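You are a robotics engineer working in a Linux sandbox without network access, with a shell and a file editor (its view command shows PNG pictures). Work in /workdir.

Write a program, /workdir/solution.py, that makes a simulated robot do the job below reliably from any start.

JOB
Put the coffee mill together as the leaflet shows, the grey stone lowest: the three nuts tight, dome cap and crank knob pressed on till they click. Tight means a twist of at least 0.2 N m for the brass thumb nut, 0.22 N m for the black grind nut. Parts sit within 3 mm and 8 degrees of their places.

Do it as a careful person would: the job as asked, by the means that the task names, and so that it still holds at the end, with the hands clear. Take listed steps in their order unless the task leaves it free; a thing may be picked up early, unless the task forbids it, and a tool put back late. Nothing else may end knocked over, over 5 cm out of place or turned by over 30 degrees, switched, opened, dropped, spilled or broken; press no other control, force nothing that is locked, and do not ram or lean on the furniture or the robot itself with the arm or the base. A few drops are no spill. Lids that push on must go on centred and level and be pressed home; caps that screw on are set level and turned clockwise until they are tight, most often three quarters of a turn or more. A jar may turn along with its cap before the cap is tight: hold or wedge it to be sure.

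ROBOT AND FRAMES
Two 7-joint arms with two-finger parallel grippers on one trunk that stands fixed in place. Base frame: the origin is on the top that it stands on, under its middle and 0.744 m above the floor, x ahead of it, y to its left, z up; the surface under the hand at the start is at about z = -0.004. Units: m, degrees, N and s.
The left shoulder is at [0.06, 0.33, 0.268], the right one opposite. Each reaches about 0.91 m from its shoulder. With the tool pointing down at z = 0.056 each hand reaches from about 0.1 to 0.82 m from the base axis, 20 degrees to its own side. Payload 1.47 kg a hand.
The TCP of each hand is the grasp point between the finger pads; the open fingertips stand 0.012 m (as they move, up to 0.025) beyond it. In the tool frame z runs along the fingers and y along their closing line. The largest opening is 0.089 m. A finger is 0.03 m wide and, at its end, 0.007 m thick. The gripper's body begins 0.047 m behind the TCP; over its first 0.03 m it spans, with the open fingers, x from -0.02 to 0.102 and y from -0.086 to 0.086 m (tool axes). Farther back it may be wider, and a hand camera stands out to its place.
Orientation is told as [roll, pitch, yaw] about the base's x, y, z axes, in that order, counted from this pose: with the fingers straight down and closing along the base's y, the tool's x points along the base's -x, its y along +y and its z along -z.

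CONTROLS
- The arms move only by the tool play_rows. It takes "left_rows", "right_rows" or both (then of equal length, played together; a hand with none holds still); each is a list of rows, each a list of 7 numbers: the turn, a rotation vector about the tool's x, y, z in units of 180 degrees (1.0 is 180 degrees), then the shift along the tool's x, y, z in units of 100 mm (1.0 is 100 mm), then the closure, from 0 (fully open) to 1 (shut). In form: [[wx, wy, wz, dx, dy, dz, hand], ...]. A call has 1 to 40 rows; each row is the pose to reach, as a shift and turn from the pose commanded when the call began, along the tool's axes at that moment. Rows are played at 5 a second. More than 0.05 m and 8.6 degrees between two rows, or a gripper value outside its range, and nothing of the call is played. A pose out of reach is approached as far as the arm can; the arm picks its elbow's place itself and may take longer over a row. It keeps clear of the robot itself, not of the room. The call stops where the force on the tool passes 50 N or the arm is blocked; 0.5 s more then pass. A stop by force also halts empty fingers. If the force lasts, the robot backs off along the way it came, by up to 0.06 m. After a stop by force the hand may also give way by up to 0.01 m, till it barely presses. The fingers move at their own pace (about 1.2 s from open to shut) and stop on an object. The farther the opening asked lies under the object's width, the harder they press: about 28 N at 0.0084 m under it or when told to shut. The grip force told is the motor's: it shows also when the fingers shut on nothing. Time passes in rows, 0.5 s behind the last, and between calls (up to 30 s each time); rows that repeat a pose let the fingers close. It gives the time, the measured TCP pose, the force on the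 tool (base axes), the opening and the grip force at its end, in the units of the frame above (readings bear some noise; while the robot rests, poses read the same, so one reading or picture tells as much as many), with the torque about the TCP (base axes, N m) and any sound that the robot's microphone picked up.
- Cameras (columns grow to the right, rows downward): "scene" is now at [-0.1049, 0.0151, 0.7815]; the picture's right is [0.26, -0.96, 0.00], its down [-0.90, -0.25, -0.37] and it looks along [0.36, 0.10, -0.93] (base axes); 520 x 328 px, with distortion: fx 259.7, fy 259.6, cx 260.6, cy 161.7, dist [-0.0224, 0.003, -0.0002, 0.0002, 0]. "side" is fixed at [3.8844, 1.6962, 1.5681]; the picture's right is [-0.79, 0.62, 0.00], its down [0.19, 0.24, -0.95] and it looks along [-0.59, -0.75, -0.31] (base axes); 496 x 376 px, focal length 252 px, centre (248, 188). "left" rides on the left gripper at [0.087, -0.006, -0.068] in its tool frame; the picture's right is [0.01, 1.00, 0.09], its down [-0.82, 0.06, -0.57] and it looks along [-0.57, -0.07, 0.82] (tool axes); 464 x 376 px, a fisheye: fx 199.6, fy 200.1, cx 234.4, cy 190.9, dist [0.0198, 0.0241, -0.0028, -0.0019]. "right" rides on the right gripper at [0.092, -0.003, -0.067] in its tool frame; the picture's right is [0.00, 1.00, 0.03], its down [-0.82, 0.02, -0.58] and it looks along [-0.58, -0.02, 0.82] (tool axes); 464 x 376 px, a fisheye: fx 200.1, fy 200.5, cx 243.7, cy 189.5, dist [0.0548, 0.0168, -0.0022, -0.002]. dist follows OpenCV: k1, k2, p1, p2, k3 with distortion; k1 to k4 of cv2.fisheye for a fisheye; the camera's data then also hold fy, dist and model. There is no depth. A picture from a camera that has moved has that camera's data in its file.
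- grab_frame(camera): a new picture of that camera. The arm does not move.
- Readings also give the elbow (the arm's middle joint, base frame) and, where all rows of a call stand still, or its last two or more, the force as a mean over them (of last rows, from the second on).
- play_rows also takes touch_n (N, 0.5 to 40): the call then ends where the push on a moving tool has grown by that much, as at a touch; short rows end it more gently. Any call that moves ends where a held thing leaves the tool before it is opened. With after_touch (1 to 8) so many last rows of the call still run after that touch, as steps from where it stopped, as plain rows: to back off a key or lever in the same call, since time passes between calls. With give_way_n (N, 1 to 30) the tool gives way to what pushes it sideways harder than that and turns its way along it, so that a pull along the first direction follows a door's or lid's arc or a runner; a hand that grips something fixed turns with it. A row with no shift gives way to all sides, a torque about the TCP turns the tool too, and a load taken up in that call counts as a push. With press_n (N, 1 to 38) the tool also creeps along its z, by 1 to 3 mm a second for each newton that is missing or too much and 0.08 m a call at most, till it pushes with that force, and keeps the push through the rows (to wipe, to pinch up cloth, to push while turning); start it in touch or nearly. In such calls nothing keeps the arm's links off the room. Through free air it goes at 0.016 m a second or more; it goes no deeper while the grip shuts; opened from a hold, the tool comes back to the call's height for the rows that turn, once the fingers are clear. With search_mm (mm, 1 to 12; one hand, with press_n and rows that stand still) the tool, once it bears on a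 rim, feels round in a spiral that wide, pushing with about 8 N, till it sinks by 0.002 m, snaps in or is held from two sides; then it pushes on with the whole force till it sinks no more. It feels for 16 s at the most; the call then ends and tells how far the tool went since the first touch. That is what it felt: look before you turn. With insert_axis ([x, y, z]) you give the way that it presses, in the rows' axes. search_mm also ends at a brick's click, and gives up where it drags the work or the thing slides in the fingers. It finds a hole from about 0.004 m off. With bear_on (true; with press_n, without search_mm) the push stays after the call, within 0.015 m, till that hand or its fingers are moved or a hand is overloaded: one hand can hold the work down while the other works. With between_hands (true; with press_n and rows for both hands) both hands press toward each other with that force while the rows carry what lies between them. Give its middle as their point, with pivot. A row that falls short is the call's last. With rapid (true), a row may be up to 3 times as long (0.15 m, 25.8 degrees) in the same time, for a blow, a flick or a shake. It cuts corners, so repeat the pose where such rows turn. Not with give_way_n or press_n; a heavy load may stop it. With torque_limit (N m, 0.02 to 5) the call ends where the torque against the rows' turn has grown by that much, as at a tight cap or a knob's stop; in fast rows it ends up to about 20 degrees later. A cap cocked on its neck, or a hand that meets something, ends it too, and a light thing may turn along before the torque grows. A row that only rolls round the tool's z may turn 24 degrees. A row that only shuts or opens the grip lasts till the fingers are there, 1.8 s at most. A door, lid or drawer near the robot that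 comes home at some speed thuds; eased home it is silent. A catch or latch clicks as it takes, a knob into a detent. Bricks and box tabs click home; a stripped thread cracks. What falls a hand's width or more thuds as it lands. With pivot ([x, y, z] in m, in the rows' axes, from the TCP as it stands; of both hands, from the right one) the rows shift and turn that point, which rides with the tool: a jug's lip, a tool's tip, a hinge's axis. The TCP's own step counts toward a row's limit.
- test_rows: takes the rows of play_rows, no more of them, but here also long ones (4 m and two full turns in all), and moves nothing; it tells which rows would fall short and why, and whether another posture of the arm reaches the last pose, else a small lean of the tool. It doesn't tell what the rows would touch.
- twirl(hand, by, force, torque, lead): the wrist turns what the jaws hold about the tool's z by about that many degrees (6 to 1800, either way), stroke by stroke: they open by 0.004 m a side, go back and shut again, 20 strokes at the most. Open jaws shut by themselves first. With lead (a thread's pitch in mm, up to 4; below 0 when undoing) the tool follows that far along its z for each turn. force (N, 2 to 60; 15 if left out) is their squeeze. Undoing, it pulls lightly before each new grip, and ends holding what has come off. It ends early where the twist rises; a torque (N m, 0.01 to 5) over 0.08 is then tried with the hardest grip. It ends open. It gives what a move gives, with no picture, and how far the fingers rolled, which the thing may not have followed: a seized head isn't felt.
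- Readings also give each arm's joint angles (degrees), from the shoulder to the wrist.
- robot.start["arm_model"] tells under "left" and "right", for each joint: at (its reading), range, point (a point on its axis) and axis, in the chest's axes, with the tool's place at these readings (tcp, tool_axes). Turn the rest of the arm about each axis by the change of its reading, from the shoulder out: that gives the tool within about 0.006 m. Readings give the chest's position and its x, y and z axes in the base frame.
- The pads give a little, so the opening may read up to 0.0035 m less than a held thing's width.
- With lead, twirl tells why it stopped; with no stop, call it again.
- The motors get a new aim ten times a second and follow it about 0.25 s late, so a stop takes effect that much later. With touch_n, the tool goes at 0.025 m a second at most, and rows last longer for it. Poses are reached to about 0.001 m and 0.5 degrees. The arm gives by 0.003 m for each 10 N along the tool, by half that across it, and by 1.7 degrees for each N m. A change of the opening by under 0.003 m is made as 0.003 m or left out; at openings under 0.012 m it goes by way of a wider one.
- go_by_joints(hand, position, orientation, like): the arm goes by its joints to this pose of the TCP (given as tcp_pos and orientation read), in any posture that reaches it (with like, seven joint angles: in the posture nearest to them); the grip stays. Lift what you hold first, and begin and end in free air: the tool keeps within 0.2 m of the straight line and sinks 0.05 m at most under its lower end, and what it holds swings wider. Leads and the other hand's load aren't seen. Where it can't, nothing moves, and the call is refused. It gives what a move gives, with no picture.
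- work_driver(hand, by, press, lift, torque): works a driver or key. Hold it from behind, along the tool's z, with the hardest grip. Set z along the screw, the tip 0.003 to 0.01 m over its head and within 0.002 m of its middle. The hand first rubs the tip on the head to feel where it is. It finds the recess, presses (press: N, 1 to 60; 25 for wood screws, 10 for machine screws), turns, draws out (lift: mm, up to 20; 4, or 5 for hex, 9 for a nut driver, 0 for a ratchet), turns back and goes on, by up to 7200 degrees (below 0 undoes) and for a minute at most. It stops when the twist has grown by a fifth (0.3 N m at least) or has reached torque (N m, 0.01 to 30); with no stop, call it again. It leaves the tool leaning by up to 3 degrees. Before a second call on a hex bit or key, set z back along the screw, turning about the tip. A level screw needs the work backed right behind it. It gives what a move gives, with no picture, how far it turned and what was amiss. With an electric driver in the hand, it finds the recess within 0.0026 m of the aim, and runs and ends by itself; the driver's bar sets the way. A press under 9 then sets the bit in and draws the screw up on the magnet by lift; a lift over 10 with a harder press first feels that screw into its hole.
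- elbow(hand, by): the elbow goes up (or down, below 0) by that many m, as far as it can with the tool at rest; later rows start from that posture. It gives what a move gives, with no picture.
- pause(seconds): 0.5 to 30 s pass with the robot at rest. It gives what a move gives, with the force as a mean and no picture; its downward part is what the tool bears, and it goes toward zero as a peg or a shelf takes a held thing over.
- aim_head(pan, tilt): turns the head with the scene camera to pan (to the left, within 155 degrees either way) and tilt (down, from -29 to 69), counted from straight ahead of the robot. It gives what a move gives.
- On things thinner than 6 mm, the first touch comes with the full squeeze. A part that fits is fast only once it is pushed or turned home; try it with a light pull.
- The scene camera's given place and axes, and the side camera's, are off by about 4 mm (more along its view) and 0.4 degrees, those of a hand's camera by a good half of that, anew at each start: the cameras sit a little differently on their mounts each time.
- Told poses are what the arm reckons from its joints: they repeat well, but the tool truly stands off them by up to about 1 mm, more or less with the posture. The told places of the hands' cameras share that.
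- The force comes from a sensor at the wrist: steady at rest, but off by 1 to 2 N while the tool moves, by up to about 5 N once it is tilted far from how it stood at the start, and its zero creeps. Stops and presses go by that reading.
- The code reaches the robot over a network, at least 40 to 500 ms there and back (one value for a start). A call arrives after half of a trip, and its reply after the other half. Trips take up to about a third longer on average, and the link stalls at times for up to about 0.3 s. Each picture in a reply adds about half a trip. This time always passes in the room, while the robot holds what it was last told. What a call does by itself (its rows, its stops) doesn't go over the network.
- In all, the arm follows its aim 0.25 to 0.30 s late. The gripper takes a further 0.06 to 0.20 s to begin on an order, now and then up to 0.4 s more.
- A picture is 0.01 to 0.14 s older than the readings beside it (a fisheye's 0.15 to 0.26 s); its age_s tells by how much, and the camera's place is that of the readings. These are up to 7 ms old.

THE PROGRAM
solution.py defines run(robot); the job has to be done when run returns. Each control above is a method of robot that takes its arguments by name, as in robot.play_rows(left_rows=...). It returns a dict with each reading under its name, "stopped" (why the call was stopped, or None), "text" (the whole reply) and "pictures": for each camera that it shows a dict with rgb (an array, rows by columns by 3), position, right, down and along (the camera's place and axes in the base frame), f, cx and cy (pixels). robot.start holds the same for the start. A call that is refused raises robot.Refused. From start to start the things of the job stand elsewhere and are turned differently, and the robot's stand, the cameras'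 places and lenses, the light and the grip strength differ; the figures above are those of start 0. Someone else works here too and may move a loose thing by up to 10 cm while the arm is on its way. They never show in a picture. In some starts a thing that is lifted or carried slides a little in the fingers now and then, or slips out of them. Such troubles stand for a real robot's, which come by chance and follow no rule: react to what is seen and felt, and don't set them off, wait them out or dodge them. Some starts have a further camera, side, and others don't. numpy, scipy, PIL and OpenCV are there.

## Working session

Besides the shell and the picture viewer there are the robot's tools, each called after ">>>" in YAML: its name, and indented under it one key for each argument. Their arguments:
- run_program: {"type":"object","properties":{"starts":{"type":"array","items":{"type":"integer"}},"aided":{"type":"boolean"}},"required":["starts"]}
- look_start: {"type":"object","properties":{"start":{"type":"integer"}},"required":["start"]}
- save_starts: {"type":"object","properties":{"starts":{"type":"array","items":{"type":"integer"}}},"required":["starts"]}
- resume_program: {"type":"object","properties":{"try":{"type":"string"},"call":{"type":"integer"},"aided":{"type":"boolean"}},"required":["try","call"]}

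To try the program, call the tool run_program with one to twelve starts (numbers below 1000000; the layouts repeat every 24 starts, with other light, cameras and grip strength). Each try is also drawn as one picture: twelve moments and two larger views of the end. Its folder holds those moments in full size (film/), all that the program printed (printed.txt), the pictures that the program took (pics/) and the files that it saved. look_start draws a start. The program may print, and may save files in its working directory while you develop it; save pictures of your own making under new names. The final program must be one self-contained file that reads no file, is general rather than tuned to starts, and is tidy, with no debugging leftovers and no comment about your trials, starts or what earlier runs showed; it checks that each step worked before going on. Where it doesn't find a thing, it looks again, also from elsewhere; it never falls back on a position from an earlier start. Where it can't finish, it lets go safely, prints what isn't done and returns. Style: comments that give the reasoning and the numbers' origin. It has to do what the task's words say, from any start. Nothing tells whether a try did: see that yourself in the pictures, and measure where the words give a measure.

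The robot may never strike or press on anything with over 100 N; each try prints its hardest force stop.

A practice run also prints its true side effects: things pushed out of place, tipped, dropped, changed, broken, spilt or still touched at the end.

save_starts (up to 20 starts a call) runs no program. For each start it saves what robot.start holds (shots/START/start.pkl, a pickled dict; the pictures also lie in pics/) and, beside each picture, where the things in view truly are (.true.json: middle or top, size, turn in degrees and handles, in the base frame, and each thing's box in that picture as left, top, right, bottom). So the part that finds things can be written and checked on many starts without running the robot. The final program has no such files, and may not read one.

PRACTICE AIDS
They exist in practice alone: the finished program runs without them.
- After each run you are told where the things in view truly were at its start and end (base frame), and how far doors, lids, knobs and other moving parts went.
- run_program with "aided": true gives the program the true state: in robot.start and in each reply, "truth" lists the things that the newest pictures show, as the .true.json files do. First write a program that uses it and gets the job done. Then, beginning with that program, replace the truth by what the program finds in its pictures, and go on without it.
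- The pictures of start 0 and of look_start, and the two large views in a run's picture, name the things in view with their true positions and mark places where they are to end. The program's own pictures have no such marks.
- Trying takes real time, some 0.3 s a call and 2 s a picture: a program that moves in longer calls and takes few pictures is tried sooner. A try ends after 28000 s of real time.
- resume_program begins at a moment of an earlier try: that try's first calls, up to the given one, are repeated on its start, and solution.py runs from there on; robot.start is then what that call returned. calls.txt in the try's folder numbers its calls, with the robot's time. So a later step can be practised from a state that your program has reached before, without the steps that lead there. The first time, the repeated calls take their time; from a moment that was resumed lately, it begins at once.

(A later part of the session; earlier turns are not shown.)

```bash
cd /workdir && cat src/d_arm.py src/e_parts.py src/f_scene.py src/devlog.py 2>/dev/null || cat devlog.py
```

```text
from c_view import *  # DEV

# ----------------------------------------------------------------------------
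# The arms
# ----------------------------------------------------------------------------


class Trouble(Exception):
    """A step did not work out; it may be tried again."""


class Arm:
    """One arm with its gripper and camera, kept with its elbow up."""

    # From robot.start["arm_model"]: shoulder to elbow and elbow to wrist (each bent
    # away from its joint's axis), the wrist's side offset, and wrist to TCP.
    UPPER_ARM, FOREARM, FOREARM_BEND, WRIST_OFFSET, HAND = 297.7, 351.2, 12.75, 76.0, 247.0
    GIVE_ALONG, GIVE_ACROSS = 0.3, 0.15  # mm for each newton, as stated

    def __init__(self, robot, name):
        self.robot, self.name = robot, name
        self.outward = 1 if name == 'left' else -1
        self.shoulder = np.array([60.0, 330.0 * self.outward, 268.0])
        self.reply = robot.pause(seconds=0.5)
        self.closure = 1.0 if self.reading('grip_force') > 5 else 1 - self.opening / FULL_OPENING
        self.told_mount = inverse(self.tool) @ View(self._picture()).told
        self.mount = self.told_mount.copy()
        self.force_zero = self.reading('wrist_force')
        self.sounds = []
        self.aim = self.tool

    def reading(self, name):
        return np.array(self.reply[f'{self.name}_{name}'], float)

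    @property
    def tool(self):
        roll, pitch, yaw = self.reading('orientation')
        return shift(*self.reading('tcp_pos') * 1000) @ turn(z=yaw) @ turn(y=pitch) @ turn(x=roll) @ turn(y=180)

    @property
    def opening(self):
        return float(self.reading('opening')) * 1000

    @property
    def force(self):
        return self.reading('wrist_force') - self.force_zero

    def call(self, control, **arguments):
        self.reply = getattr(self.robot, control)(**arguments)
        log_call(self, control, arguments)  # DEV
        return self.reply['stopped']

    def _picture(self):
        return self.robot.grab_frame(camera=self.name)['pictures'][self.name]

    def look(self):
        self.call('pause', seconds=0.5)  # a picture is up to 0.26 s older than its readings
        return log_view(View(self._picture(), self))  # DEV
        return View(self._picture(), self)

    def polar(self, tool):
        """A pose as bearing and distance from the shoulder, height, wrist turn and tilt.
        A straight line in these keeps the wrist inside its range."""
        offset = tool[:3, 3] - self.shoulder
        side, tilt = side_and_tilt(tool)
        return np.array([azimuth(offset), norm(offset[:2]), tool[2, 3], wrap(side - azimuth(offset)), tilt])

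    def from_polar(self, bearing, distance, height, twist, tilt):
        point = self.shoulder * [1, 1, 0] + heading(bearing) * distance + UP * height
        return tool_pose(point, bearing + twist, tilt)

    def posture(self, tool):
        """The elbow and wrist that go with a tool pose, and the last joint's angle;
        None where the arm does not reach the pose with its elbow up."""
        axis = tool[:3, 2]
        hub = tool[:3, 3] - self.HAND * axis - self.shoulder
        ahead = forearm = unit(hub * [1, 1, 0])
        for _ in range(5):  # the wrist's offset lies in the plane of forearm and tool
            offset = unit(forearm - (forearm @ axis) * axis + 0.1 * (ahead - (ahead @ axis) * axis))
            wrist = hub - self.WRIST_OFFSET * offset
            span = norm(wrist)
            if not 150 < span < 638 or wrist @ ahead < 90 or offset @ (ahead + UP / 2) < 0.3:
                return None  # folded up (139 mm), stretched (649 mm) or flipped over
            along = (span ** 2 + self.UPPER_ARM ** 2 - self.FOREARM ** 2) / (2 * span)
            hinge = unit(np.cross(UP, wrist))
            elbow = unit(wrist) * along + np.cross(unit(wrist), hinge) * np.sqrt(self.UPPER_ARM ** 2 - along ** 2)
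            forearm = turn(*hinge * self.FOREARM_BEND)[:3, :3] @ unit(wrist - elbow)
        roll = np.degrees(np.arctan2(offset @ tool[:3, 1], offset @ tool[:3, 0]))
        return elbow + self.shoulder, wrist + self.shoulder, roll

    def reaches(self, tool, spare=0.0):
        """Whether the pose is in reach with that much wrist turn to spare either way."""
        posture = self.posture(tool)
        bearing, _, _, twist, _ = self.polar(tool)
        return posture is not None and max(abs(posture[2]), abs(twist)) < 160 - spare and abs(bearing) < 170

    def play(self, poses, **options):
        """Plays poses as rows; returns why that stopped, or None."""
        for start in range(0, len(poses), 40):
            back, batch = inverse(self.aim), poses[start:start + 40]
            rows = [[*rotation_vector(back @ pose) / 180, *(back @ pose)[:3, 3] / 100, self.closure]
                    for pose in batch]
            stopped = self.call('play_rows', **{f'{self.name}_rows': np.array(rows).tolist()}, **options)
            way, self.aim = unit(batch[-1][:3, 3] - self.aim[:3, 3]), batch[-1]
            missed = self.tool[:3, 3] - self.aim[:3, 3]
            if stopped and 'touch_n' in options:
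                self.aim = shift(*way * (way @ missed)) @ self.aim
            elif stopped or 'press_n' in options or norm(missed) > 4:
                self.aim = self.tool
            if stopped:
                return stopped
        return None

    def line(self, goal, step=30.0, start=None):
        start = self.aim if start is None else start
        change = inverse(start) @ goal
        count = int(max(norm(change[:3, 3]) / step, norm(rotation_vector(change)) / 8)) + 1
        return [between(start, goal, (k + 1) / count) for k in range(count)]

    def sync(self, goal):
        angles = Rotation.from_matrix((goal @ turn(y=180))[:3, :3]).as_euler('xyz', degrees=True)
        self.aim = goal
        return self.call('go_by_joints', hand=self.name, position=(goal[:3, 3] / 1000).tolist(),
                         orientation=angles.tolist(), like=self.reading('joint angles').tolist())

    def unfold(self, goal):
        """Goes by the joints into the posture with the elbow straight above the arm's line."""
        self.aim = goal
        bearing, _, _, twist, _ = self.polar(goal)
        angles = Rotation.from_matrix((goal @ turn(y=180))[:3, :3]).as_euler('xyz', degrees=True)
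        return self.call('go_by_joints', hand=self.name, position=(goal[:3, 3] / 1000).tolist(),
                         orientation=angles.tolist(),
                         like=[-bearing * self.outward, -10, 0, 110, 0, 80, twist * self.outward])
from d_arm import *  # DEV

# ----------------------------------------------------------------------------
# The mill and its parts. Sizes were measured in close pictures; all of them share
# one scale factor, which is found anew on the mill's body.
# ----------------------------------------------------------------------------

# The mill's frame: on the table under the spindle, x to the right and y to the back
# as seen from the drawer's side.
PLATE, DECK, BOSS_TOP, PILLAR_TOP, STUD_TOP, SPINDLE_TOP = 8, 60, 76, 96.3, 113.6, 192
STUD_X, FRONT = 68, -49.5


def on_front(half_width, z0, z1):
    return np.array([[-half_width, FRONT, z0], [half_width, FRONT, z0],
                     [half_width, FRONT, z1], [-half_width, FRONT, z1]])


BODY = Shape(
    [(box(-105, 105, -100, 60, 0, PLATE), 'dark'), (box(-84.8, 84.8, FRONT, -FRONT, PLATE, DECK), 'dark'),
     (box(-5.5, 5.5, -5.5, 5.5, DECK, BOSS_TOP), None), (rod(2.5, BOSS_TOP, SPINDLE_TOP), None)]
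    + [(rod(7.9, DECK, PILLAR_TOP, x), None) for x in (STUD_X, -STUD_X)]
    + [(rod(2.2, PILLAR_TOP, STUD_TOP, x), None) for x in (STUD_X, -STUD_X)],
    [(on_front(55.6, 44.9, 57.4), None), (on_front(29.3, PLATE, 44.8), None)]
    + [(ring(2.9, 9.7, x, y), None) for x in (96, -96) for y in (48, -88)], spacing=4)

BOARD = Shape([(box(-125, 125, -40, 40, 0, 8), 'wood'), (box(-53, -45, -24, 24, 8, 16), 'wood'),
               (rod(2.3, 8, 26, x=-100), 'wood')], spacing=6)


def flat(outline):
    """The same mark, facing down."""
    return outline[::-1]


def bored(solids, hole, height, spacing=2.0):
    """A shape with a hole through it, given by its outline at z = 0."""
    return Shape(solids, [(hole + UP * height, 'hole'), (flat(hole), 'hole')], spacing)


def drawer_knob(points):
    return apply(shift(z=19) @ turn(x=90), points)


@dataclass(eq=False)
class Kind:
    """A sort of part. Its frame is at its foot, on the axis that it is mounted by."""
    name: str
    shape: Shape
    width: float  # where the fingers take it
    height: float
    period: float  # the turn about z after which it looks the same; 0 for a round part
    rests: tuple = (0,)  # the angles about its y at which it can lie still, the usual one first

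    def scaled(self, factor):
        return Kind(self.name, self.shape.scaled(factor), self.width * factor, self.height * factor,
                    self.period, self.rests)

    def resting(self, rest):
        """Its pose when it lies with its middle over the origin of a level surface."""
        pose = turn(y=rest) @ shift(z=-self.height / 2)
        return shift(z=-apply(pose, self.shape.points)[:, 2].min()) @ pose


KINDS = (
    Kind('drawer', Shape([(box(-28.2, 28.2, -38.3, 38.3, 0, 33), 'wood'),
                          (drawer_knob(rod(3.5, 38.3, 48)), None),
                          (drawer_knob(lathe((3.5, 46.5), (8, 50), (8, 55), (4, 58.3))), 'brass')],
                         [(rectangle(-24.3, 24.3, -34.4, 34.4, 33), 'wood')], 3), 56.4, 33, 360),
    Kind('grey stone', bored([(rod(24.1, 0, 16), 'grey')], square(12.6, 0), 16), 48.2, 16, 90),
    Kind('sleeve', bored([(box(-5.6, 5.6, -5.6, 5.6, 0, 77), 'steel')], ring(3.1, 0), 77),
         11.5, 77, 90, (0, 90)),
    Kind('white stone', bored([(rod(24.1, 0, 16), 'white')], square(12.6, 0), 16), 48.2, 16, 90),
    Kind('casing', Shape([(rod(28.6, 0, 36), 'brass')], [(ring(24.9, 36), None)]), 57.2, 36, 0, (0, 90)),
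    Kind('hopper', Shape([(box(-80.2, 80.2, -28.5, 28.5, 0, 2.5), 'copper'),
                          (lathe((20, 2.5), (25.3, 19), (28.2, 36)), 'copper')],
                         [(ring(26.3, 36), None)] + [(ring(3.9, 2.5, x), None) for x in (STUD_X, -STUD_X)]),
         56.4, 36, 180),
    Kind('thumb nut', bored([(rod(8, 0, 4), None), (rod(12.45, 4, 15), 'brass')], ring(3, 0), 15),
         24.8, 15, 0, (0, 90, 180)),
    Kind('worm', bored([(rod(10.6, 0, 48), 'steel')], square(12.6, 0), 48), 21.2, 48, 90, (0, 90)),
    Kind('crank', bored([(rod(15.1, 0, 14), 'brass'), (box(-35.9, -12, -7.3, 7.3, 0, 12), 'brass'),
                         (box(12, 83, -5.1, 5.1, 0, 6.5), 'brass'), (rod(2.8, 6.5, 21, x=76), None)],
                        square(12.6, 0), 14), 30.2, 14, 360),
    Kind('washer', Shape([(rod(12, 0, 3), 'steel')], [(ring(3.1, 3), None)], 2), 24, 3, 0),
    Kind('spacer', bored([(rod(8, 0, 12), 'red')], ring(3.1, 0), 12), 16, 12, 0, (0, 90)),
    Kind('grind nut', bored([(rod(17.6, 0, 13), 'black')], ring(3.1, 0), 13), 35.8, 13, 0, (0, 90)),
    Kind('cap', Shape([(lathe((7.9, 0), (7.9, 12), (4, 16)), 'brass')], [(flat(ring(3, 0)), 'hole')], 2),
         16, 16, 0, (0, 90, 180)),
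    Kind('knob', Shape([(rod(8.5, 0, 18), 'dark'), (lathe((8.5, 18), (14, 25), (14, 32), (7, 38)), 'dark')],
                       [(flat(ring(3, 0)), 'hole')], 2), 28, 38, 0, (78, 0, 180)),
)
from e_parts import *  # DEV

# ----------------------------------------------------------------------------
# Finding the mill, the board and the parts
# ----------------------------------------------------------------------------

AREA = np.array([[-400.0, -1000.0], [1100.0, 1000.0]])  # all that the arms can come near


def grid(cell, z=0.0):
    x, y = np.meshgrid(*(np.arange(low, high, cell) for low, high in AREA.T), indexing='ij')
    return np.stack([x, y, np.full_like(x, z)], axis=-1).astype(np.float32)


def mosaic(views, points, value):
    """The mean over the views of value(view), an image, at the points; near views count most."""
    total, weights = 0.0, 1e-6
    for view in views:
        pixels = view.pixels(points)
        weight = view.free(pixels) * (300 / norm(points - view.camera[:3, 3])) ** 4
        total, weights = total + weight * sample(value(view), pixels), weights + weight
    return total / weights


def outline_support(views, shape, pose):
    traces = [(view, trace(view, shape, inverse(view.camera) @ pose)) for view in views]
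    return (sum(edge_support(view, found) @ found.weights for view, found in traces)
            / (sum(found.weights.sum() for _, found in traces) + 5))


def nearest_views(views, point, count):
    showing = [view for view in views if view.free(view.pixels(point[None]))[0]]
    return sorted(showing, key=lambda view: norm(view.camera[:3, 3] - point))[:count]


def zoom(factor):
    return np.diag([factor, factor, factor, 1.0])


def find_slab(views, shape, likeness, table_z, spread):
    """Finds a shape whose first solid is a big flat slab: first as a rectangle of the right
    colour in a rim of table, then by its edges. Returns (support, pose, scale)."""
    cell = 5.0
    points = grid(cell, table_z + PLATE)
    inside, around = mosaic(views, points, likeness), mosaic(views, points, lambda view: view.table)
    low, high = shape.corners[0].min(0), shape.corners[0].max(0)
    offsets = np.stack(np.mgrid[-32:33, -32:33, :1], axis=-1)[:, :, 0] * cell
    maps = []
    for yaw in range(0, 180, 4):
        outside = (np.abs(apply(turn(z=-yaw), offsets)) - (high - low) / 2)[..., :2].max(-1)
        core, rim = outside < 0, (outside > 3) & (outside < 22)
        core, rim = core / core.sum(), rim / rim.sum()
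        maps.append(cv2.filter2D(inside, -1, core) + cv2.filter2D(around, -1, rim / 2 - core))
    best, yaws, results = np.max(maps, axis=0), np.argmax(maps, axis=0) * 4, []
    for _ in range(2):
        peak = np.unravel_index(best.argmax(), best.shape)
        best[norm(points - points[peak]) < 80] = -9
        near = nearest_views(views, points[peak], 5)
        for flip in (0, 180):
            guess = shift(*points[peak][:2], table_z) @ turn(z=yaws[peak] + flip)

            def posed(q):
                return shift(*q[:3]) @ guess @ turn(z=q[3]) @ zoom(1 + q[4]) @ shift(*-(low + high)[:2] / 2)

            q, _ = fit(lambda q: [(view, shape, inverse(view.camera) @ posed(q), ()) for view in near],
                       spread, (9, 7, 6, 5, 4, 3, 2, 2))
            results.append((outline_support(near, shape, posed(q)), posed(q) @ zoom(1 / (1 + q[4])), 1 + q[4]))
    log('slab', [round(r[0], 2) for r in results])  # DEV
    return max(results, key=lambda result: result[0])


def find_mill(views):
    def dark_wood(view):
        return ((view.colour[..., 0] > -0.05) & (view.colour[..., 2] < -0.05)).astype(np.float32)
    return find_slab(views, BODY, dark_wood, -4.0, (15, 15, 4, 5, 0.04))


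def calibrate(views, arms, mill, scale):
    """Fits the mill's pose and size together with the mounts of the hands' cameras.
    Each arm gets its own pose of the mill, as each stands off its told pose in its own way.
    Returns those poses and the scale."""
    def posed(q):
        poses = {}
        for arm, own in zip(arms, np.split(q[5:], len(arms))):
            arm.mount = arm.told_mount @ shift(*own[:3]) @ turn(*own[3:6])
            poses[arm] = mill @ shift(*q[:3] + own[6:9]) @ turn(*own[9:] + UP * q[3])
        return poses

    def sights(q):
        poses = posed(q)
        return [(view, BODY, inverse(view.camera) @ poses[view.arm] @ zoom(scale + q[4]), ()) for view in views]

    q, errors = fit(sights, [5, 5, 5, 2, 0.02] + ([3, 3, 4] + [0.3] * 3 + [0.6] * 3 + [0.1] * 3) * len(arms),
                    (7, 5, 4, 3, 2, 1.5, 1.5))
    log('calibrate', q[:5], q[5:].reshape(-1, 12), errors[:17])  # DEV
    return posed(q), scale + q[4]
import pickle, time, numpy as np
np.set_printoptions(suppress=True,linewidth=170,precision=2)
class L: n=0; views=0; tag=''; on=False; t0=time.time(); truth=None; calls=0
def log(*a):
    if L.on:
        with open('log.txt','a') as f: print(*a,file=f)
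    else: print(*a)
class Counting:
    def __init__(s,r): s._r=r; s.start=r.start; s.Refused=r.Refused; L.on=True; L.t0=time.time(); L.calls=0; L.views=0
    def __getattr__(s,n):
        f=getattr(s._r,n)
        def g(**k):
            L.calls+=1; r=f(**k); L.truth=r.get('truth'); return r
        return g
KNOWN=('left','right','clock','chest','head')
def log_call(arm,control,a):
    if control=='pause': return
    r=arm.reply; o={k:(len(v) if k.endswith('rows') else np.round(v,2).tolist() if not isinstance(v,(str,bool)) else v) for k,v in a.items() if k not in('hand','like')}
    extra=[l for l in r['text'].split('\n') if not l.startswith(KNOWN) or l.startswith(('left hand','right hand'))]
    log(f"   #{L.calls} t{r['clock']} r{time.time()-L.t0:.0f} {control} {o} p{arm.tool[:3,3]} o{arm.reading('orientation')} w{arm.opening:.1f} g{arm.reading('grip_force')} F{arm.force} T{arm.reading('ft_torque')} j{arm.reading('joint angles').round().astype(int).tolist()}",' | '.join(extra))
def log_view(v):
    if L.on:
        with open('views.pkl','ab') as f:
            pickle.dump(dict(rgb=v.rgb,told=v.told,focal=v.focal,centre=v.centre,dist=v.distortion,opening=v.opening,arm=v.arm.name,told_mount=v.arm.told_mount,mount=v.arm.mount,tag=L.tag,truth=L.truth,call=L.calls),f)
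        log(f'   #{L.calls} view {L.views} {v.arm.name} {L.tag}')
    v.number=L.views; L.views+=1
    return v
```

```bash
cd /workdir && cat ex.py ex_full13.py ex_top13.py
```

```text
import sys; sys.path.insert(0,'/workdir/src')
from f_scene import *
import pickle, os
K={k.name:k for k in KINDS}
def gop(a,qs):
    p=a.polar(a.aim); poses=[]
    for q in qs:
        q=np.array(q,float); d=q-p
        n=int(max(norm([np.radians(d[0])*max(p[1],q[1]),d[1],d[2]])/40,np.hypot(d[0]+d[3],d[4])/7.5))+1
        poses+=[a.from_polar(*(p+d*(k+1)/n)) for k in range(n)]; p=q
    return a.play(poses)
def go(a,T,z=260):
    p=a.polar(a.aim); q=a.polar(T); z=max(z,min(p[2],q[2]))
    p2=p.copy(); p2[2]=max(z,p[2]); q2=q.copy(); q2[2]=max(z,q[2])
    return gop(a,[p2,q2,q])
def park(a):
    p=a.polar(a.aim); p[2]=max(p[2],380); gop(a,[p,[70*a.outward,420,420,0,0]])
def settle(a,T,n=4,tol=.15):
    for i in range(n):
        a.call('pause',seconds=.5)
        e=inverse(a.tool)@T; log('  err',e[:3,3],rotation_vector(e))
        if norm(e[:3,3])<tol and norm(rotation_vector(e))<.3: return
        a.play([T])
def grip(a,w):
    a.closure=float(np.clip(1-w/FULL_OPENING,0,1)); return a.play([a.aim])
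def begin(robot,st=13):
    robot=Counting(robot); arms=[Arm(robot,n) for n in('left','right')]
    f=f'/workdir/state{st}.pkl'
    S=pickle.load(open(f,'rb')) if os.path.exists(f) else None
    if S:
        for a in arms: a.mount=S[a.name][0]; a.mill=S[a.name][1]; a.scale=S['scale']; a.force_zero=np.zeros(3)
    return robot,arms

def fitpart(views,shape,pose,spread=(5,5,.01,8),reaches=(6,4,3,2,1.5,1.5)):
    P=lambda q: shift(*q[:3])@pose@turn(z=q[3])
    q,e=fit(lambda q:[(v,shape,inverse(v.camera)@P(q),()) for v in views],spread,reaches); log('fitpart',q,e); return P(q)
def inhand(v,shape,H,spread=(1,.3,1,1,3,3)):
    P=lambda q: H@shift(*q[:3])@turn(*q[3:])
    q,e=fit(lambda q:[(v,shape,inverse(v.arm.mount)@P(q),())],spread); log('inhand',q,e); return P(q) if np.ptp(shape.points,axis=0).max()>40 else H
def grasp_at(pose,side,tilt,w,tip_h,u=0):
    """lowest finger point tip_h above the pose's origin"""
    t=np.radians(abs(tilt)); f=fingertip(w); low=max(f*np.cos(t)+10*np.sin(t),(f-12)*np.cos(t)+16*np.sin(t))
    return tool_pose(pose[:3,3]+UP*(tip_h+low)+heading(side)*u,side,tilt)
def pick(a,name,pose,side,tilt,tip_h,u=0,w=None,z=260,rel=False,extra=20):
    k=K[name].scaled(.996); w=w or k.width; L.tag='pick '+name
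    G=lambda p: grasp_at(p,side+(azimuth(p[:3,0]) if rel else 0),tilt,w,tip_h,u)
    a.closure=max(0,1-(w+extra)/FULL_OPENING)
    go(a,shift(z=55)@G(pose),z); a.sync(a.aim)
    v=a.look()
    if name not in('drawer','crank'):
        T=[t for t in L.truth or [] if all(w in t['name'] for w in name.split())]
        if T:
            t=min(T,key=lambda t:norm(np.array(t['centre'][:2])*1000-pose[:2,3])); c=np.array(t['centre'][:2])*1000
            if norm(c-pose[:2,3])>4:
                log('MOVED',t); pose=shift(*c,pose[2,3])@turn(z=t['yaw']); go(a,shift(z=55)@G(pose),100); v=a.look()
    pose=fitpart([v],k.shape,pose)
    a.play([shift(z=40)@G(pose)]); a.play(a.line(G(pose),5),touch_n=5)
    pose=fitpart([a.look()],k.shape,pose,(1,1,.01,3))
    grip(a,0); H=inverse(a.tool)@pose; log('H',H[:3,3]); H[1,3]=0
    inhand(a.look(),k.shape,H)
    a.play(a.line(shift(z=60)@a.aim,20))
    return inhand(a.look(),k.shape,H),k
def millof(a): 
    M=a.mill; return shift(M[0,3]+M[0,2]*190,M[1,3]+M[1,2]*190,-4.2)@turn(z=-92.67)
def put(a,k,H,target,above,down_to=0,z=260,ok=8):
    L.tag='put '+k.name
    go(a,shift(z=above)@target@inverse(H),z); v=a.look(); H=inhand(v,k.shape,H)
    fitpart([v],BODY.scaled(.996),millof(a),(1,1,1,.3),(3,2,1.5))
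    a.play([shift(z=above+5)@target@inverse(H),shift(z=above)@target@inverse(H)])
    s=a.play(a.line(shift(z=down_to)@target@inverse(H),5),touch_n=4); log('PUT',k.name,(inverse(target)@a.tool@H)[:3,3],rotation_vector(inverse(target)@a.tool@H))
    inhand(a.look(),k.shape,H)
    for i in range(3):
        if (inverse(target)@a.tool@H)[2,3]<ok: break
        a.play([a.aim]*3,press_n=6,search_mm=3,insert_axis=(a.aim[:3,:3].T@-UP).tolist()); log('SEARCH',(inverse(target)@a.tool@H)[:3,3])
        a.play(a.line(shift(z=down_to-(inverse(target)@a.tool@H)[2,3])@a.aim,5),touch_n=5); log('PUT',k.name,(inverse(target)@a.tool@H)[:3,3])
        inhand(a.look(),k.shape,H)
    return H
def keep(**k):
    pickle.dump(k,open('/workdir/keep.pkl','wb'))
def kept(): return pickle.load(open('/workdir/keep.pkl','rb'))
def release(a,extra=10,up=150):
    grip(a,a.opening+extra); a.play(a.line(shift(z=up)@a.aim,20)); a.look()
def best(a,M,z,H,period=90,want=0):
    return min([M@shift(z=z*.996)@turn(z=n) for n in range(0,360,period)],key=lambda t:abs(a.polar(t@inverse(H))[3]-want))
import sys; sys.path.insert(0,'/workdir')
from ex import *
import traceback
def run(robot):
    robot,arms=begin(robot); a,b=arms; M=millof(a); N=millof(b)
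    for c in arms: c.play(c.line(shift(z=max(0,400-c.tool[2,3]))@c.tool))
    for c in sorted(arms,key=lambda a:-a.tool[1,3]*a.outward):
        c.unfold(c.from_polar(max(c.polar(c.tool)[0]*c.outward,-10)*c.outward,400,420,0,0)); park(c)
    def screw(b,stroke,n=25,lim=.3):
        T=shift(z=-1)@b.aim; b.play([T])
        for i in range(n):
            s=b.play([T@turn(z=20*(n+1))@shift(z=20*(n+1)/360) for n in range(stroke//20)],torque_limit=lim)
            if s: break
            T=T@shift(z=stroke/360)
            grip(b,b.opening+10); b.play([T@turn(z=stroke-20*(n+1)) for n in range(stroke//20)])
            if i%3==0: b.look(); log('TRUTH',[(t['centre'],t['yaw']) for t in L.truth if 'nut' in t['name'] and t['centre'][2]>.05])
            grip(b,0)
        b.look()
        for i in range(4):
            b.play([b.aim@turn(z=2*(n+1)) for n in range(2)]); log('press_n after',b.reading('ft_torque'),b.reading('orientation'))
            if abs(b.reading('ft_torque')[2])>.45: break
    def where(name,near):
        T=[t for t in robot.grab_frame(camera='scene')['truth'] if t['name']==name]
        return shift(*(min([np.array(t['centre'][:2])*1000 for t in T],key=lambda c:norm(c-near)) if T else near),-4.2)
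    H,k=pick(a,'grey stone',where('grey bed stone',(362,251))@turn(z=77),20,33,1.5,10)
    H=put(a,k,H,best(a,M,60,H,want=38),140,-1); release(a); park(a)
    H,k=pick(b,'sleeve',shift(242,-75,3.8)@turn(z=142),-90,0,57,rel=True)
    H=put(b,k,H,best(b,N,76,H),122,-1); release(b,up=70); park(b); a.sync(a.aim)
    H,k=pick(a,'white stone',where('white runner stone',(251,250))@turn(z=-66),-5,33,1.5,10)
    H=put(a,k,H,best(a,M,76,H,want=38),122,-1); release(a,up=130)
    H,k=pick(a,'casing',where('stone casing',(406,327)),-10,33,15,10)
    H=put(a,k,H,best(a,M,60,H,5,want=38),138,-1); release(a,up=130)
    H,k=pick(a,'hopper',shift(548,433,-4.2)@turn(z=-83),90,0,28,rel=True)
    H=put(a,k,H,best(a,M,96,H,180),102,-1); release(a,up=100); park(a); b.sync(b.aim)
    H,k=pick(b,'thumb nut',where('brass thumb nut',(380,-213)),-20,0,5)
    H=put(b,k,H,best(b,N@shift(67.7),98.5,H,5,want=97),22,-1,z=280,ok=14.5)
    screw(b,120); release(b,10,120); b.sync(b.aim)
    H,k=pick(b,'thumb nut',where('brass thumb nut',(448,-195)),-20,0,5)
    H=put(b,k,H,best(b,N@shift(-67.7),98.5,H,5,want=88),22,-1,z=280,ok=14.5)
    screw(b,120)
    release(b,10,120); park(b)
    a.sync(a.aim)
    def show(): log('TRUTH',[(t['name'],t['centre'],t['yaw'],t['tilt']) for t in robot.grab_frame(camera='scene')['truth'] if t['centre'][2]>.05 and t['name'] not in('leaflet','coffee pot','pestle')])
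    def sleeve(): return M@turn(z=wrap([t['yaw'] for t in robot.grab_frame(camera='scene')['truth'] if 'sleeve' in t['name']][0]+92.7,90))
    show(); S=sleeve()
    H,k=pick(a,'worm',where('feed worm',(379,443))@turn(z=173),0,0,40)
    H=put(a,k,H,best(a,S,92,H),106,-1); release(a,up=80)
    H,k=pick(a,'crank',shift(291,379,-4.2)@turn(z=-77)@shift(-23.5),0,0,2,rel=True)
    H=put(a,k,H,S@shift(z=140*.996),58,-3); release(a,up=80); park(a); show(); b.sync(b.aim)
    H,k=pick(b,'washer',shift(224,-138,11.8),-96+180,0,-3)
    H=put(b,k,H,best(b,N,154,H,5),44,-1); release(b,up=60)
    H,k=pick(b,'spacer',shift(219,160,-4.2),150,0,2)
    H=put(b,k,H,best(b,N,157,H,5),41,-1); release(b,up=60)
    H,k=pick(b,'grind nut',shift(398,-304,-4.2),0,0,2)
    H=put(b,k,H,best(b,N,169,H,5,want=140),29,-1,ok=22)
    screw(b,280); release(b,10,80); b.sync(b.aim)
    H,k=pick(b,'cap',shift(609,-180,-4.2),-90,0,3); show()
    H=put(b,k,H,best(b,N,182,H,5),16,-1,ok=9.3)
    for f in (10,20,35): b.play([b.aim]*10,press_n=f); b.look()
    release(b,up=80); b.sync(b.aim)
    park(b); show()
import sys; sys.path.insert(0,'/workdir')
from ex import *
def run(robot):
    robot,arms=begin(robot); a,b=arms; M=millof(a); N=millof(b)
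    def show():
        T=robot.grab_frame(camera='scene')['truth']
        log('TRUTH',[(t['name'].split()[-1],[round(c*1000) for c in t['centre']],t['yaw'],t['tilt']) for t in T if t['centre'][2]>.1 and t['name'] not in('leaflet','coffee pot','pestle')]); return {t['name']:t for t in T}
    b.sync(b.aim)
    H,k=pick(b,'spacer',shift(219,160,-4.2),30,0,2); 
    H=put(b,k,H,best(b,N,157,H,5),41,-1); release(b,up=60)
    H,k=pick(b,'grind nut',shift(398,-304,-4.2),0,0,2); show()
    H=put(b,k,H,best(b,N,169,H,5,want=140),29,-1,ok=22)
    T=shift(z=-1)@b.aim; b.play([T]); stroke=280
    for i in range(12):
        if b.play([T@turn(z=20*(n+1))@shift(z=20*(n+1)/360) for n in range(stroke//20)],torque_limit=.2): break
        T=T@shift(z=stroke/360)
        grip(b,b.opening+10); b.play([T@turn(z=stroke-20*(n+1)) for n in range(stroke//20)]); grip(b,0)
    def creep(n,step):
        R=[]
        for i in range(n):
            b.play([b.aim@turn(z=step)]); R.append(b.reading('ft_torque')[2])
            if R[-1]>.5: break
        log('press_n after',np.array(R),b.opening,b.reading('orientation')); b.look(); log('TRUTH',[(t['name'][-5:],t['centre'][2],t['yaw']) for t in L.truth if t['centre'][2]>.14])
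    creep(3,2); creep(12,3); creep(6,8)
    grip(b,46); b.play(b.line(b.aim@turn(z=-100))); log(b.call('twirl',hand='right',by=90,force=60,torque=.45,lead=1)); b.aim=b.tool; grip(b,0); creep(6,3)
    release(b,10,80); b.sync(b.aim)
    H,k=pick(b,'cap',shift(609,-180,-4.2),-90,0,3); show()
    H=put(b,k,H,best(b,N,182,H,5),16,-1,ok=9.3)
    release(b,up=30); grip(b,0)
    b.play(b.line(shift(z=-30)@b.aim,3),touch_n=4); log('press_n top',b.tool[2,3])
    for f in (12,18,24,30,38):
        b.play(b.line(shift(z=-22)@b.aim,1.5),touch_n=f); log('press_n cap',f,b.tool[2,3],{k:v for k,v in b.reply.items() if not k.startswith(('left','right','te','tr','ch','st'))})
    b.play(b.line(shift(z=60)@b.aim)); park(b); show()
```

```bash
cd /workdir && cat dev.py t10.py sh.py lg.sh tab.py; ls runs; cat runs/008_start0/solution.py 2>/dev/null | head -60; ls runs/008_start0 runs/009_start13
```

```text
import sys; sys.path.insert(0,'/workdir/src'); sys.path.insert(0,'/workdir')
from c_view import *
import pickle, lib0, time
from lib0 import wr,tile
np.set_printoptions(suppress=True,linewidth=170,precision=2)
class FakeArm:
    def __init__(s,p):
        T=np.eye(4); T[:3,:3]=p['R']; T[:3,3]=p['tcp']*1000
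        s.told_mount=inverse(T)@View(p).told; s.mount=s.told_mount.copy(); s.opening=88.8
def load(f):
    S=pickle.load(open(f,'rb')); arms={}; V=[]
    for p in S:
        if p['cam'] in('left','right'):
            a=arms.setdefault(p['cam'],FakeArm(p)); a.opening=p['opening']*1000
        else: a=None
        v=View(p,a); v.p=p; V.append(v)
    return V,arms
def gam(im,g=.65): return ((im/255)**g*255).astype(np.uint8)
def overlay(view,items,n=390,pad=1.25,full=False):
    """items: (shape,to_camera,blockers)"""
    tr=[trace(view,*it) for it in items]; px=np.vstack([t.pixels for t in tr]+[np.zeros((0,2))])
    if full or len(px)<2: c=np.array(view.rgb.shape[1::-1])/2; h=c[0]
    else: c=(px.min(0)+px.max(0))/2; h=max((px.max(0)-px.min(0)).max()/2*pad,14)
    k=n/2/h; M=np.array([[k,0,n/2-k*c[0]],[0,k,n/2-k*c[1]]])
    im=gam(cv2.warpAffine(view.rgb,M,(n,n),flags=cv2.INTER_CUBIC))
    m=cv2.warpAffine(view.valid,M,(n,n),flags=0); im[(m>0)&(cv2.erode(m,np.ones((3,3)))==0)]=(0,0,255)
    for q in px: cv2.circle(im,tuple(((q*k+M[:,2])*16).round().astype(int)),16,(0,255,0),-1,cv2.LINE_AA,4)
    return im
def label(im,t):
    im=np.ascontiguousarray(im)
    for i,l in enumerate(t.split('\n')):
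        cv2.putText(im,l,(2,12+13*i),0,0.42,(0,0,0),3); cv2.putText(im,l,(2,12+13*i),0,0.42,(255,255,0),1)
    return im
def fitdims(make,sights,d0,spread,reaches=(4,3,3,2,2,1.5,1.5,1.5)):
    """make(d)->Shape; sights(values,shape); fits dims + pose. dims by edge-normal displacement."""
    names=list(d0); d=np.array([d0[k] for k in names],float); dd0=d.copy(); spread=np.array(spread,float); values=np.zeros(len(spread))
    from scipy.spatial import cKDTree
    for reach in reaches:
        shape=make(**dict(zip(names,d))); D=[]
        for i in range(len(d)):
            e=d.copy(); e[i]+=0.02; s2=make(**dict(zip(names,e)))
            f=lambda s:np.c_[s.edge,np.abs(s.tangent)*30,(s.face_a+s.face_b)*30]
            j=cKDTree(f(s2)).query(f(shape))[1]; m=s2.edge[j]-shape.edge; m-=shape.tangent*(m*shape.tangent).sum(1)[:,None]; m[norm(m)>0.06]=0; D.append(m)
        normal=np.diag(np.r_[spread**-2,np.ones(len(d))/9]); gradient=-np.r_[values/spread**2,(d-dd0)/9]; res=[]
        nudged=[sights(values+s,shape) for s in np.diag(spread*.01)]
        for k,(view,sh,tc,bl) in enumerate(sights(values,shape)):
            found=trace(view,sh,tc,bl)
            if len(found.index)<4: continue
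            offset,strength=nearest_edges(view,found,reach); E=sh.edge[found.index]
            moved=np.array([apply(o[k][2],E) for o in nudged]+[apply(tc,E+m[found.index]) for m in D])
            rates=((view.project(moved)-found.pixels)*found.normals).sum(2).T/np.r_[spread*.01,np.full(len(d),.02)]
            w=found.weights*strength/(1+(offset/(.35*reach))**2)/.16
            normal=normal+rates.T@(rates*w[:,None]); gradient=gradient+rates.T@(w*offset); res.append(np.median(abs(offset[strength>.5])))
        st=np.linalg.solve(normal,gradient); values+=st[:len(values)]; d+=st[len(values):]
    se=np.sqrt(np.diag(np.linalg.inv(normal)))
    print(' pose',values,'res',np.array(res)); print('  ',', '.join(f'{k}={v:.2f}({e:.2f})' for k,v,e in zip(names,d,se[len(values):])))
    return values,dict(zip(names,d))
class A: pass
def loadv(run,sel=None,start="*"):
    import glob
    f=open(glob.glob(f'/workdir/runs/{run:03d}_start{start}/views.pkl')[0],'rb'); V=[]; arms={}; i=-1
    while True:
        try: d=pickle.load(f); i+=1
        except EOFError: break
        if sel is not None and i not in sel: V.append(None); continue
        a=arms.setdefault(d['arm'],A()); a.name=d['arm']; a.told_mount=d['told_mount']; a.mount=d['mount']; a.opening=d['opening']; T=d['told']
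        a.outward=1 if a.name=='left' else -1; a.shoulder=np.array([60,330.*a.outward,268])
        v=View(dict(rgb=d['rgb'],right=T[:3,0],down=T[:3,1],along=T[:3,2],position=T[:3,3]/1000,f=d['focal'][0],fy=d['focal'][1],cx=d['centre'][0],cy=d['centre'][1],dist=d['dist'][:4],model='fisheye'),a); v.d=d; v.number=i; V.append(v)
    return V,arms
def plane(v,P,w,h,res,grid=10):
    a=np.arange(-w/2,w/2-1e-6,res); b=np.arange(-h/2,h/2-1e-6,res); X=np.stack(np.broadcast_arrays(a[None],-b[:,None],0),-1)
    im=gam(sample(v.rgb,v.pixels(apply(P,X)),cv2.INTER_CUBIC)).copy()
    if grid:
      for x in range(-400,401,grid):
        for y in range(-400,401,grid): cv2.circle(im,(int((x+w/2)/res),int((y+h/2)/res)),1 if x*y else 2,(0,255,0),-1)
    return im
from dev import *
from f_scene import *
V,arms=loadv(8,start=4)
W,arms=loadv(8,start=0)
S=[V[0],V[1],V[8],V[9],W[0],W[7]]
wr('v/a.png',tile([im for v in S for im in (gam(v.rgb)[:,44:420],np.dstack([(v.table*255).astype(np.uint8)]*3)[:,44:420])],4))
from dev import *
import sys
run=int(sys.argv[1]); sel=eval(sys.argv[2]); sel=list(sel); crop=len(sys.argv)>3 and sys.argv[3]=='c'
V,_=loadv(run,sel,sys.argv[4] if len(sys.argv)>4 else '*')
f=lambda im: cv2.resize(im[110:330,100:372],None,fx=1.4,fy=1.4,interpolation=cv2.INTER_CUBIC) if crop else cv2.resize(im,None,fx=.82,fy=.82,interpolation=cv2.INTER_AREA)
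wr('v/a.png',tile([label(f(gam(V[i].rgb)),f"{i} {V[i].d['tag']}") for i in sel if i<len(V)],min(4,len(sel))))
#!/bin/bash
sed -e 's/ j\[[^]]*\]//' -e "s/{'\(left\|right\)_rows': /{/" -e 's/  */ /g' -e 's/: the force on the tool changed by as much.*got//' runs/$1*/log.txt | grep -v ' view ' | cut -c1-${2:-260}
import json,glob,collections,pickle
D=collections.defaultdict(list)
for i in range(24):
    T={}
    for f in glob.glob(f'shots/{i}/pics/*.true.json'):
        for t in json.load(open(f))['things']:
            T[(t['name'],tuple(t.get('centre',t.get('top',[]))))]=t
    for (n,c),t in T.items(): D[n].append((i,t))
for n,L in D.items():
    print(n,len(L), set(k for i,t in L for k in t))
    print('   sizes',collections.Counter(tuple(t['size']) for i,t in L))
    print('   ',' '.join(f"{i}:({t['centre'][0]:.2f},{t['centre'][1]:.2f})"+(f"T{t['tilt']}" if t['tilt'] else '')+(f"z{t['foot_top_z'][0]}" if t['foot_top_z'][0]!=-0.004 else '') for i,t in L))
003_start13
004_start13
006_start13
007_start13
008_start0
008_start4
009_start13
010_start13
011_start13
012_start13
013_start13
014_start13
015_start13
016_start13
017_start13
018_start13
019_start13
020_start13
021_start13
022_start13
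import sys; sys.path.insert(0,'/workdir/src')
from d_arm import *
def go(a,q):
    p=a.polar(a.tool); q=np.array(q,float); d=q-p
    n=int(max(norm([np.radians(d[0])*max(p[1],q[1]),d[1],d[2]])/40,np.hypot(d[0]+d[3],d[4])/7.5))+1
    a.play([a.from_polar(*(p+d*(k+1)/n)) for k in range(n)])
def run(robot):
    robot=Counting(robot)
    arms=[Arm(robot,n) for n in('left','right')]
    for a in arms: a.play(a.line(shift(z=max(0,400-a.tool[2,3]))@a.tool))
    for a in sorted(arms,key=lambda a:-a.tool[1,3]*a.outward):
        b=a.polar(a.tool)[0]
        a.unfold(a.from_polar(max(b*a.outward,-10)*a.outward,400,420,0,0))
        go(a,[70*a.outward,420,420,0,0])
    for a in arms:
        for b,r in ((44,580),(16,580),(-12,580),(-38,580),(-58,300),(-10,300),(40,300),(90,300)):
            go(a,[b*a.outward,r,340,0,-25]); a.look()
        go(a,[70*a.outward,420,420,0,0])
    robot.grab_frame(camera='scene')
runs/008_start0:
calls.txt
film
film.png
log.txt
pics
printed.txt
solution.py
views.pkl

runs/009_start13:
calls.txt
film
film.png
log.txt
pics
printed.txt
solution.py
views.pkl
```

```bash
cd /workdir && python sh.py 8 'range(16)' x 4 && cat runs/009_start13/solution.py && cat shots/0/pics/000_scene.true.json | head -c 2500
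```

```text
import sys; sys.path.insert(0,'/workdir')
from ex import *
def run(robot):
    robot,arms=begin(robot,-1)
    for a in arms: a.play(a.line(shift(z=max(0,400-a.tool[2,3]))@a.tool))
    for a in sorted(arms,key=lambda a:-a.tool[1,3]*a.outward):
        b=a.polar(a.tool)[0]
        a.unfold(a.from_polar(max(b*a.outward,-10)*a.outward,400,420,0,0)); park(a)
    M=shift(347.9,85.5,-4)@turn(z=-92.7); V=[]
    for a in arms[::-1]:
        b=azimuth(M[:3,3]-a.shoulder)
        for tw in (-135,-45,45,135):
            go(a,tool_pose(M[:3,3]+UP*215,b+tw),215); V.append(a.look())
        for tw,ti in ((135,-30),(45,25),(-45,-30),(-135,25)):
            go(a,tool_pose(M[:3,3]+UP*225,b+tw,ti),215); V.append(a.look())
        T=tool_pose(M[:3,3]+UP*225,b); go(a,T,215); grip(a,0); settle(a,T)
        for d in ((.3,0,0),(.3,.3,0),(0,0,0),(1,0,0),(0,0,0)):
            a.play([shift(*d)@T]); a.call('pause',seconds=.5); log(d,(a.tool-T)[:3,3])
        a.play(a.line(shift(z=-20)@T,2),touch_n=3); a.call('pause',seconds=.5); log('spindle',a.tool[:3,3],a.force)
        a.play([T]); grip(a,88.8); park(a)
    P,s=calibrate(V,arms,M,1.0); log(s,[(p[:3,3],rotation_vector(p)) for p in P.values()])
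    pickle.dump({'scale':s,**{a.name:(a.mount,P[a]) for a in arms}},open('/workdir/state13.pkl','wb'))
{"time_s": 0.0, "things": [{"name": "grounds drawer", "centre": [0.03, 0.137, 0.014], "size": [0.059, 0.102, 0.035], "yaw": -44.0, "tilt": 0, "foot_top_z": [-0.004, 0.031], "box": [217, 189, 248, 224]}, {"name": "grey bed stone", "centre": [-0.015, -0.097, 0.005], "size": [0.051, 0.051, 0.017], "yaw": 36.0, "tilt": 0, "foot_top_z": [-0.004, 0.013], "box": [298, 236, 317, 255]}, {"name": "white runner stone", "centre": [0.15, 0.463, 0.005], "size": [0.051, 0.051, 0.017], "yaw": -73.0, "tilt": 0, "foot_top_z": [-0.004, 0.013]}, {"name": "square drive sleeve", "centre": [0.235, 0.304, 0.046], "size": [0.013, 0.013, 0.082], "yaw": 166.0, "tilt": 0, "foot_top_z": [0.005, 0.087], "box": [197, 124, 208, 141]}, {"name": "stone casing", "centre": [0.107, -0.01, 0.015], "size": [0.06, 0.06, 0.038], "yaw": 44.0, "tilt": 0, "foot_top_z": [-0.004, 0.034], "box": [278, 185, 299, 206]}, {"name": "copper hopper", "centre": [0.268, -0.067, 0.015], "size": [0.169, 0.06, 0.038], "yaw": -117.0, "tilt": 0, "foot_top_z": [-0.004, 0.034], "box": [290, 136, 342, 179]}, {"name": "feed worm", "centre": [0.376, -0.14, 0.022], "size": [0.022, 0.022, 0.051], "yaw": -53.0, "tilt": 0, "foot_top_z": [-0.004, 0.047], "box": [339, 124, 350, 137]}, {"name": "mill crank", "centre": [0.123, -0.184, 0.007], "size": [0.126, 0.032, 0.022], "yaw": -41.0, "tilt": 0, "foot_top_z": [-0.004, 0.018], "box": [327, 195, 362, 221]}, {"name": "thrust washer", "centre": [0.256, 0.373, 0.015], "size": [0.025, 0.025, 0.003], "yaw": 87.0, "tilt": 0, "foot_top_z": [0.013, 0.016], "box": [184, 124, 192, 131]}, {"name": "red spacer", "centre": [0.41, 0.212, 0.003], "size": [0.017, 0.017, 0.013], "yaw": 33.0, "tilt": 0, "foot_top_z":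 [-0.004, 0.009], "box": [244, 99, 249, 106]}, {"name": "brass thumb nut", "centre": [0.485, 0.557, 0.004], "size": [0.026, 0.026, 0.016], "yaw": 91.0, "tilt": 0, "foot_top_z": [-0.004, 0.012], "box": [162, 63, 170, 70]}, {"name": "brass thumb nut", "centre": [0.335, 0.452, 0.004], "size": [0.026, 0.026, 0.016], "yaw": 96.0, "tilt": 0, "foot_top_z": [-0.004, 0.012], "box": [172, 100, 181, 108]}, {"name": "black grind nut", "centre": [0.22, -0.278, 0.003], "size": [0.038, 0.038, 0.014], "yaw": -83.0, "tilt": 0, "foot_top_z": [-0.004, 0.01], "box": [372, 179, 386, 192]}, {"name": "dome cap", "centre": [0.09, 0.219, 0.005], "size": [0.017, 0.017, 0.017], "yaw": 165.0, "tilt": 0, "foot_top_z": [-0.004, 0.013], "box": [212, 181, 218, 188]}, {"name": "crank knob", "centre": [0.323, 0.198, 0
```

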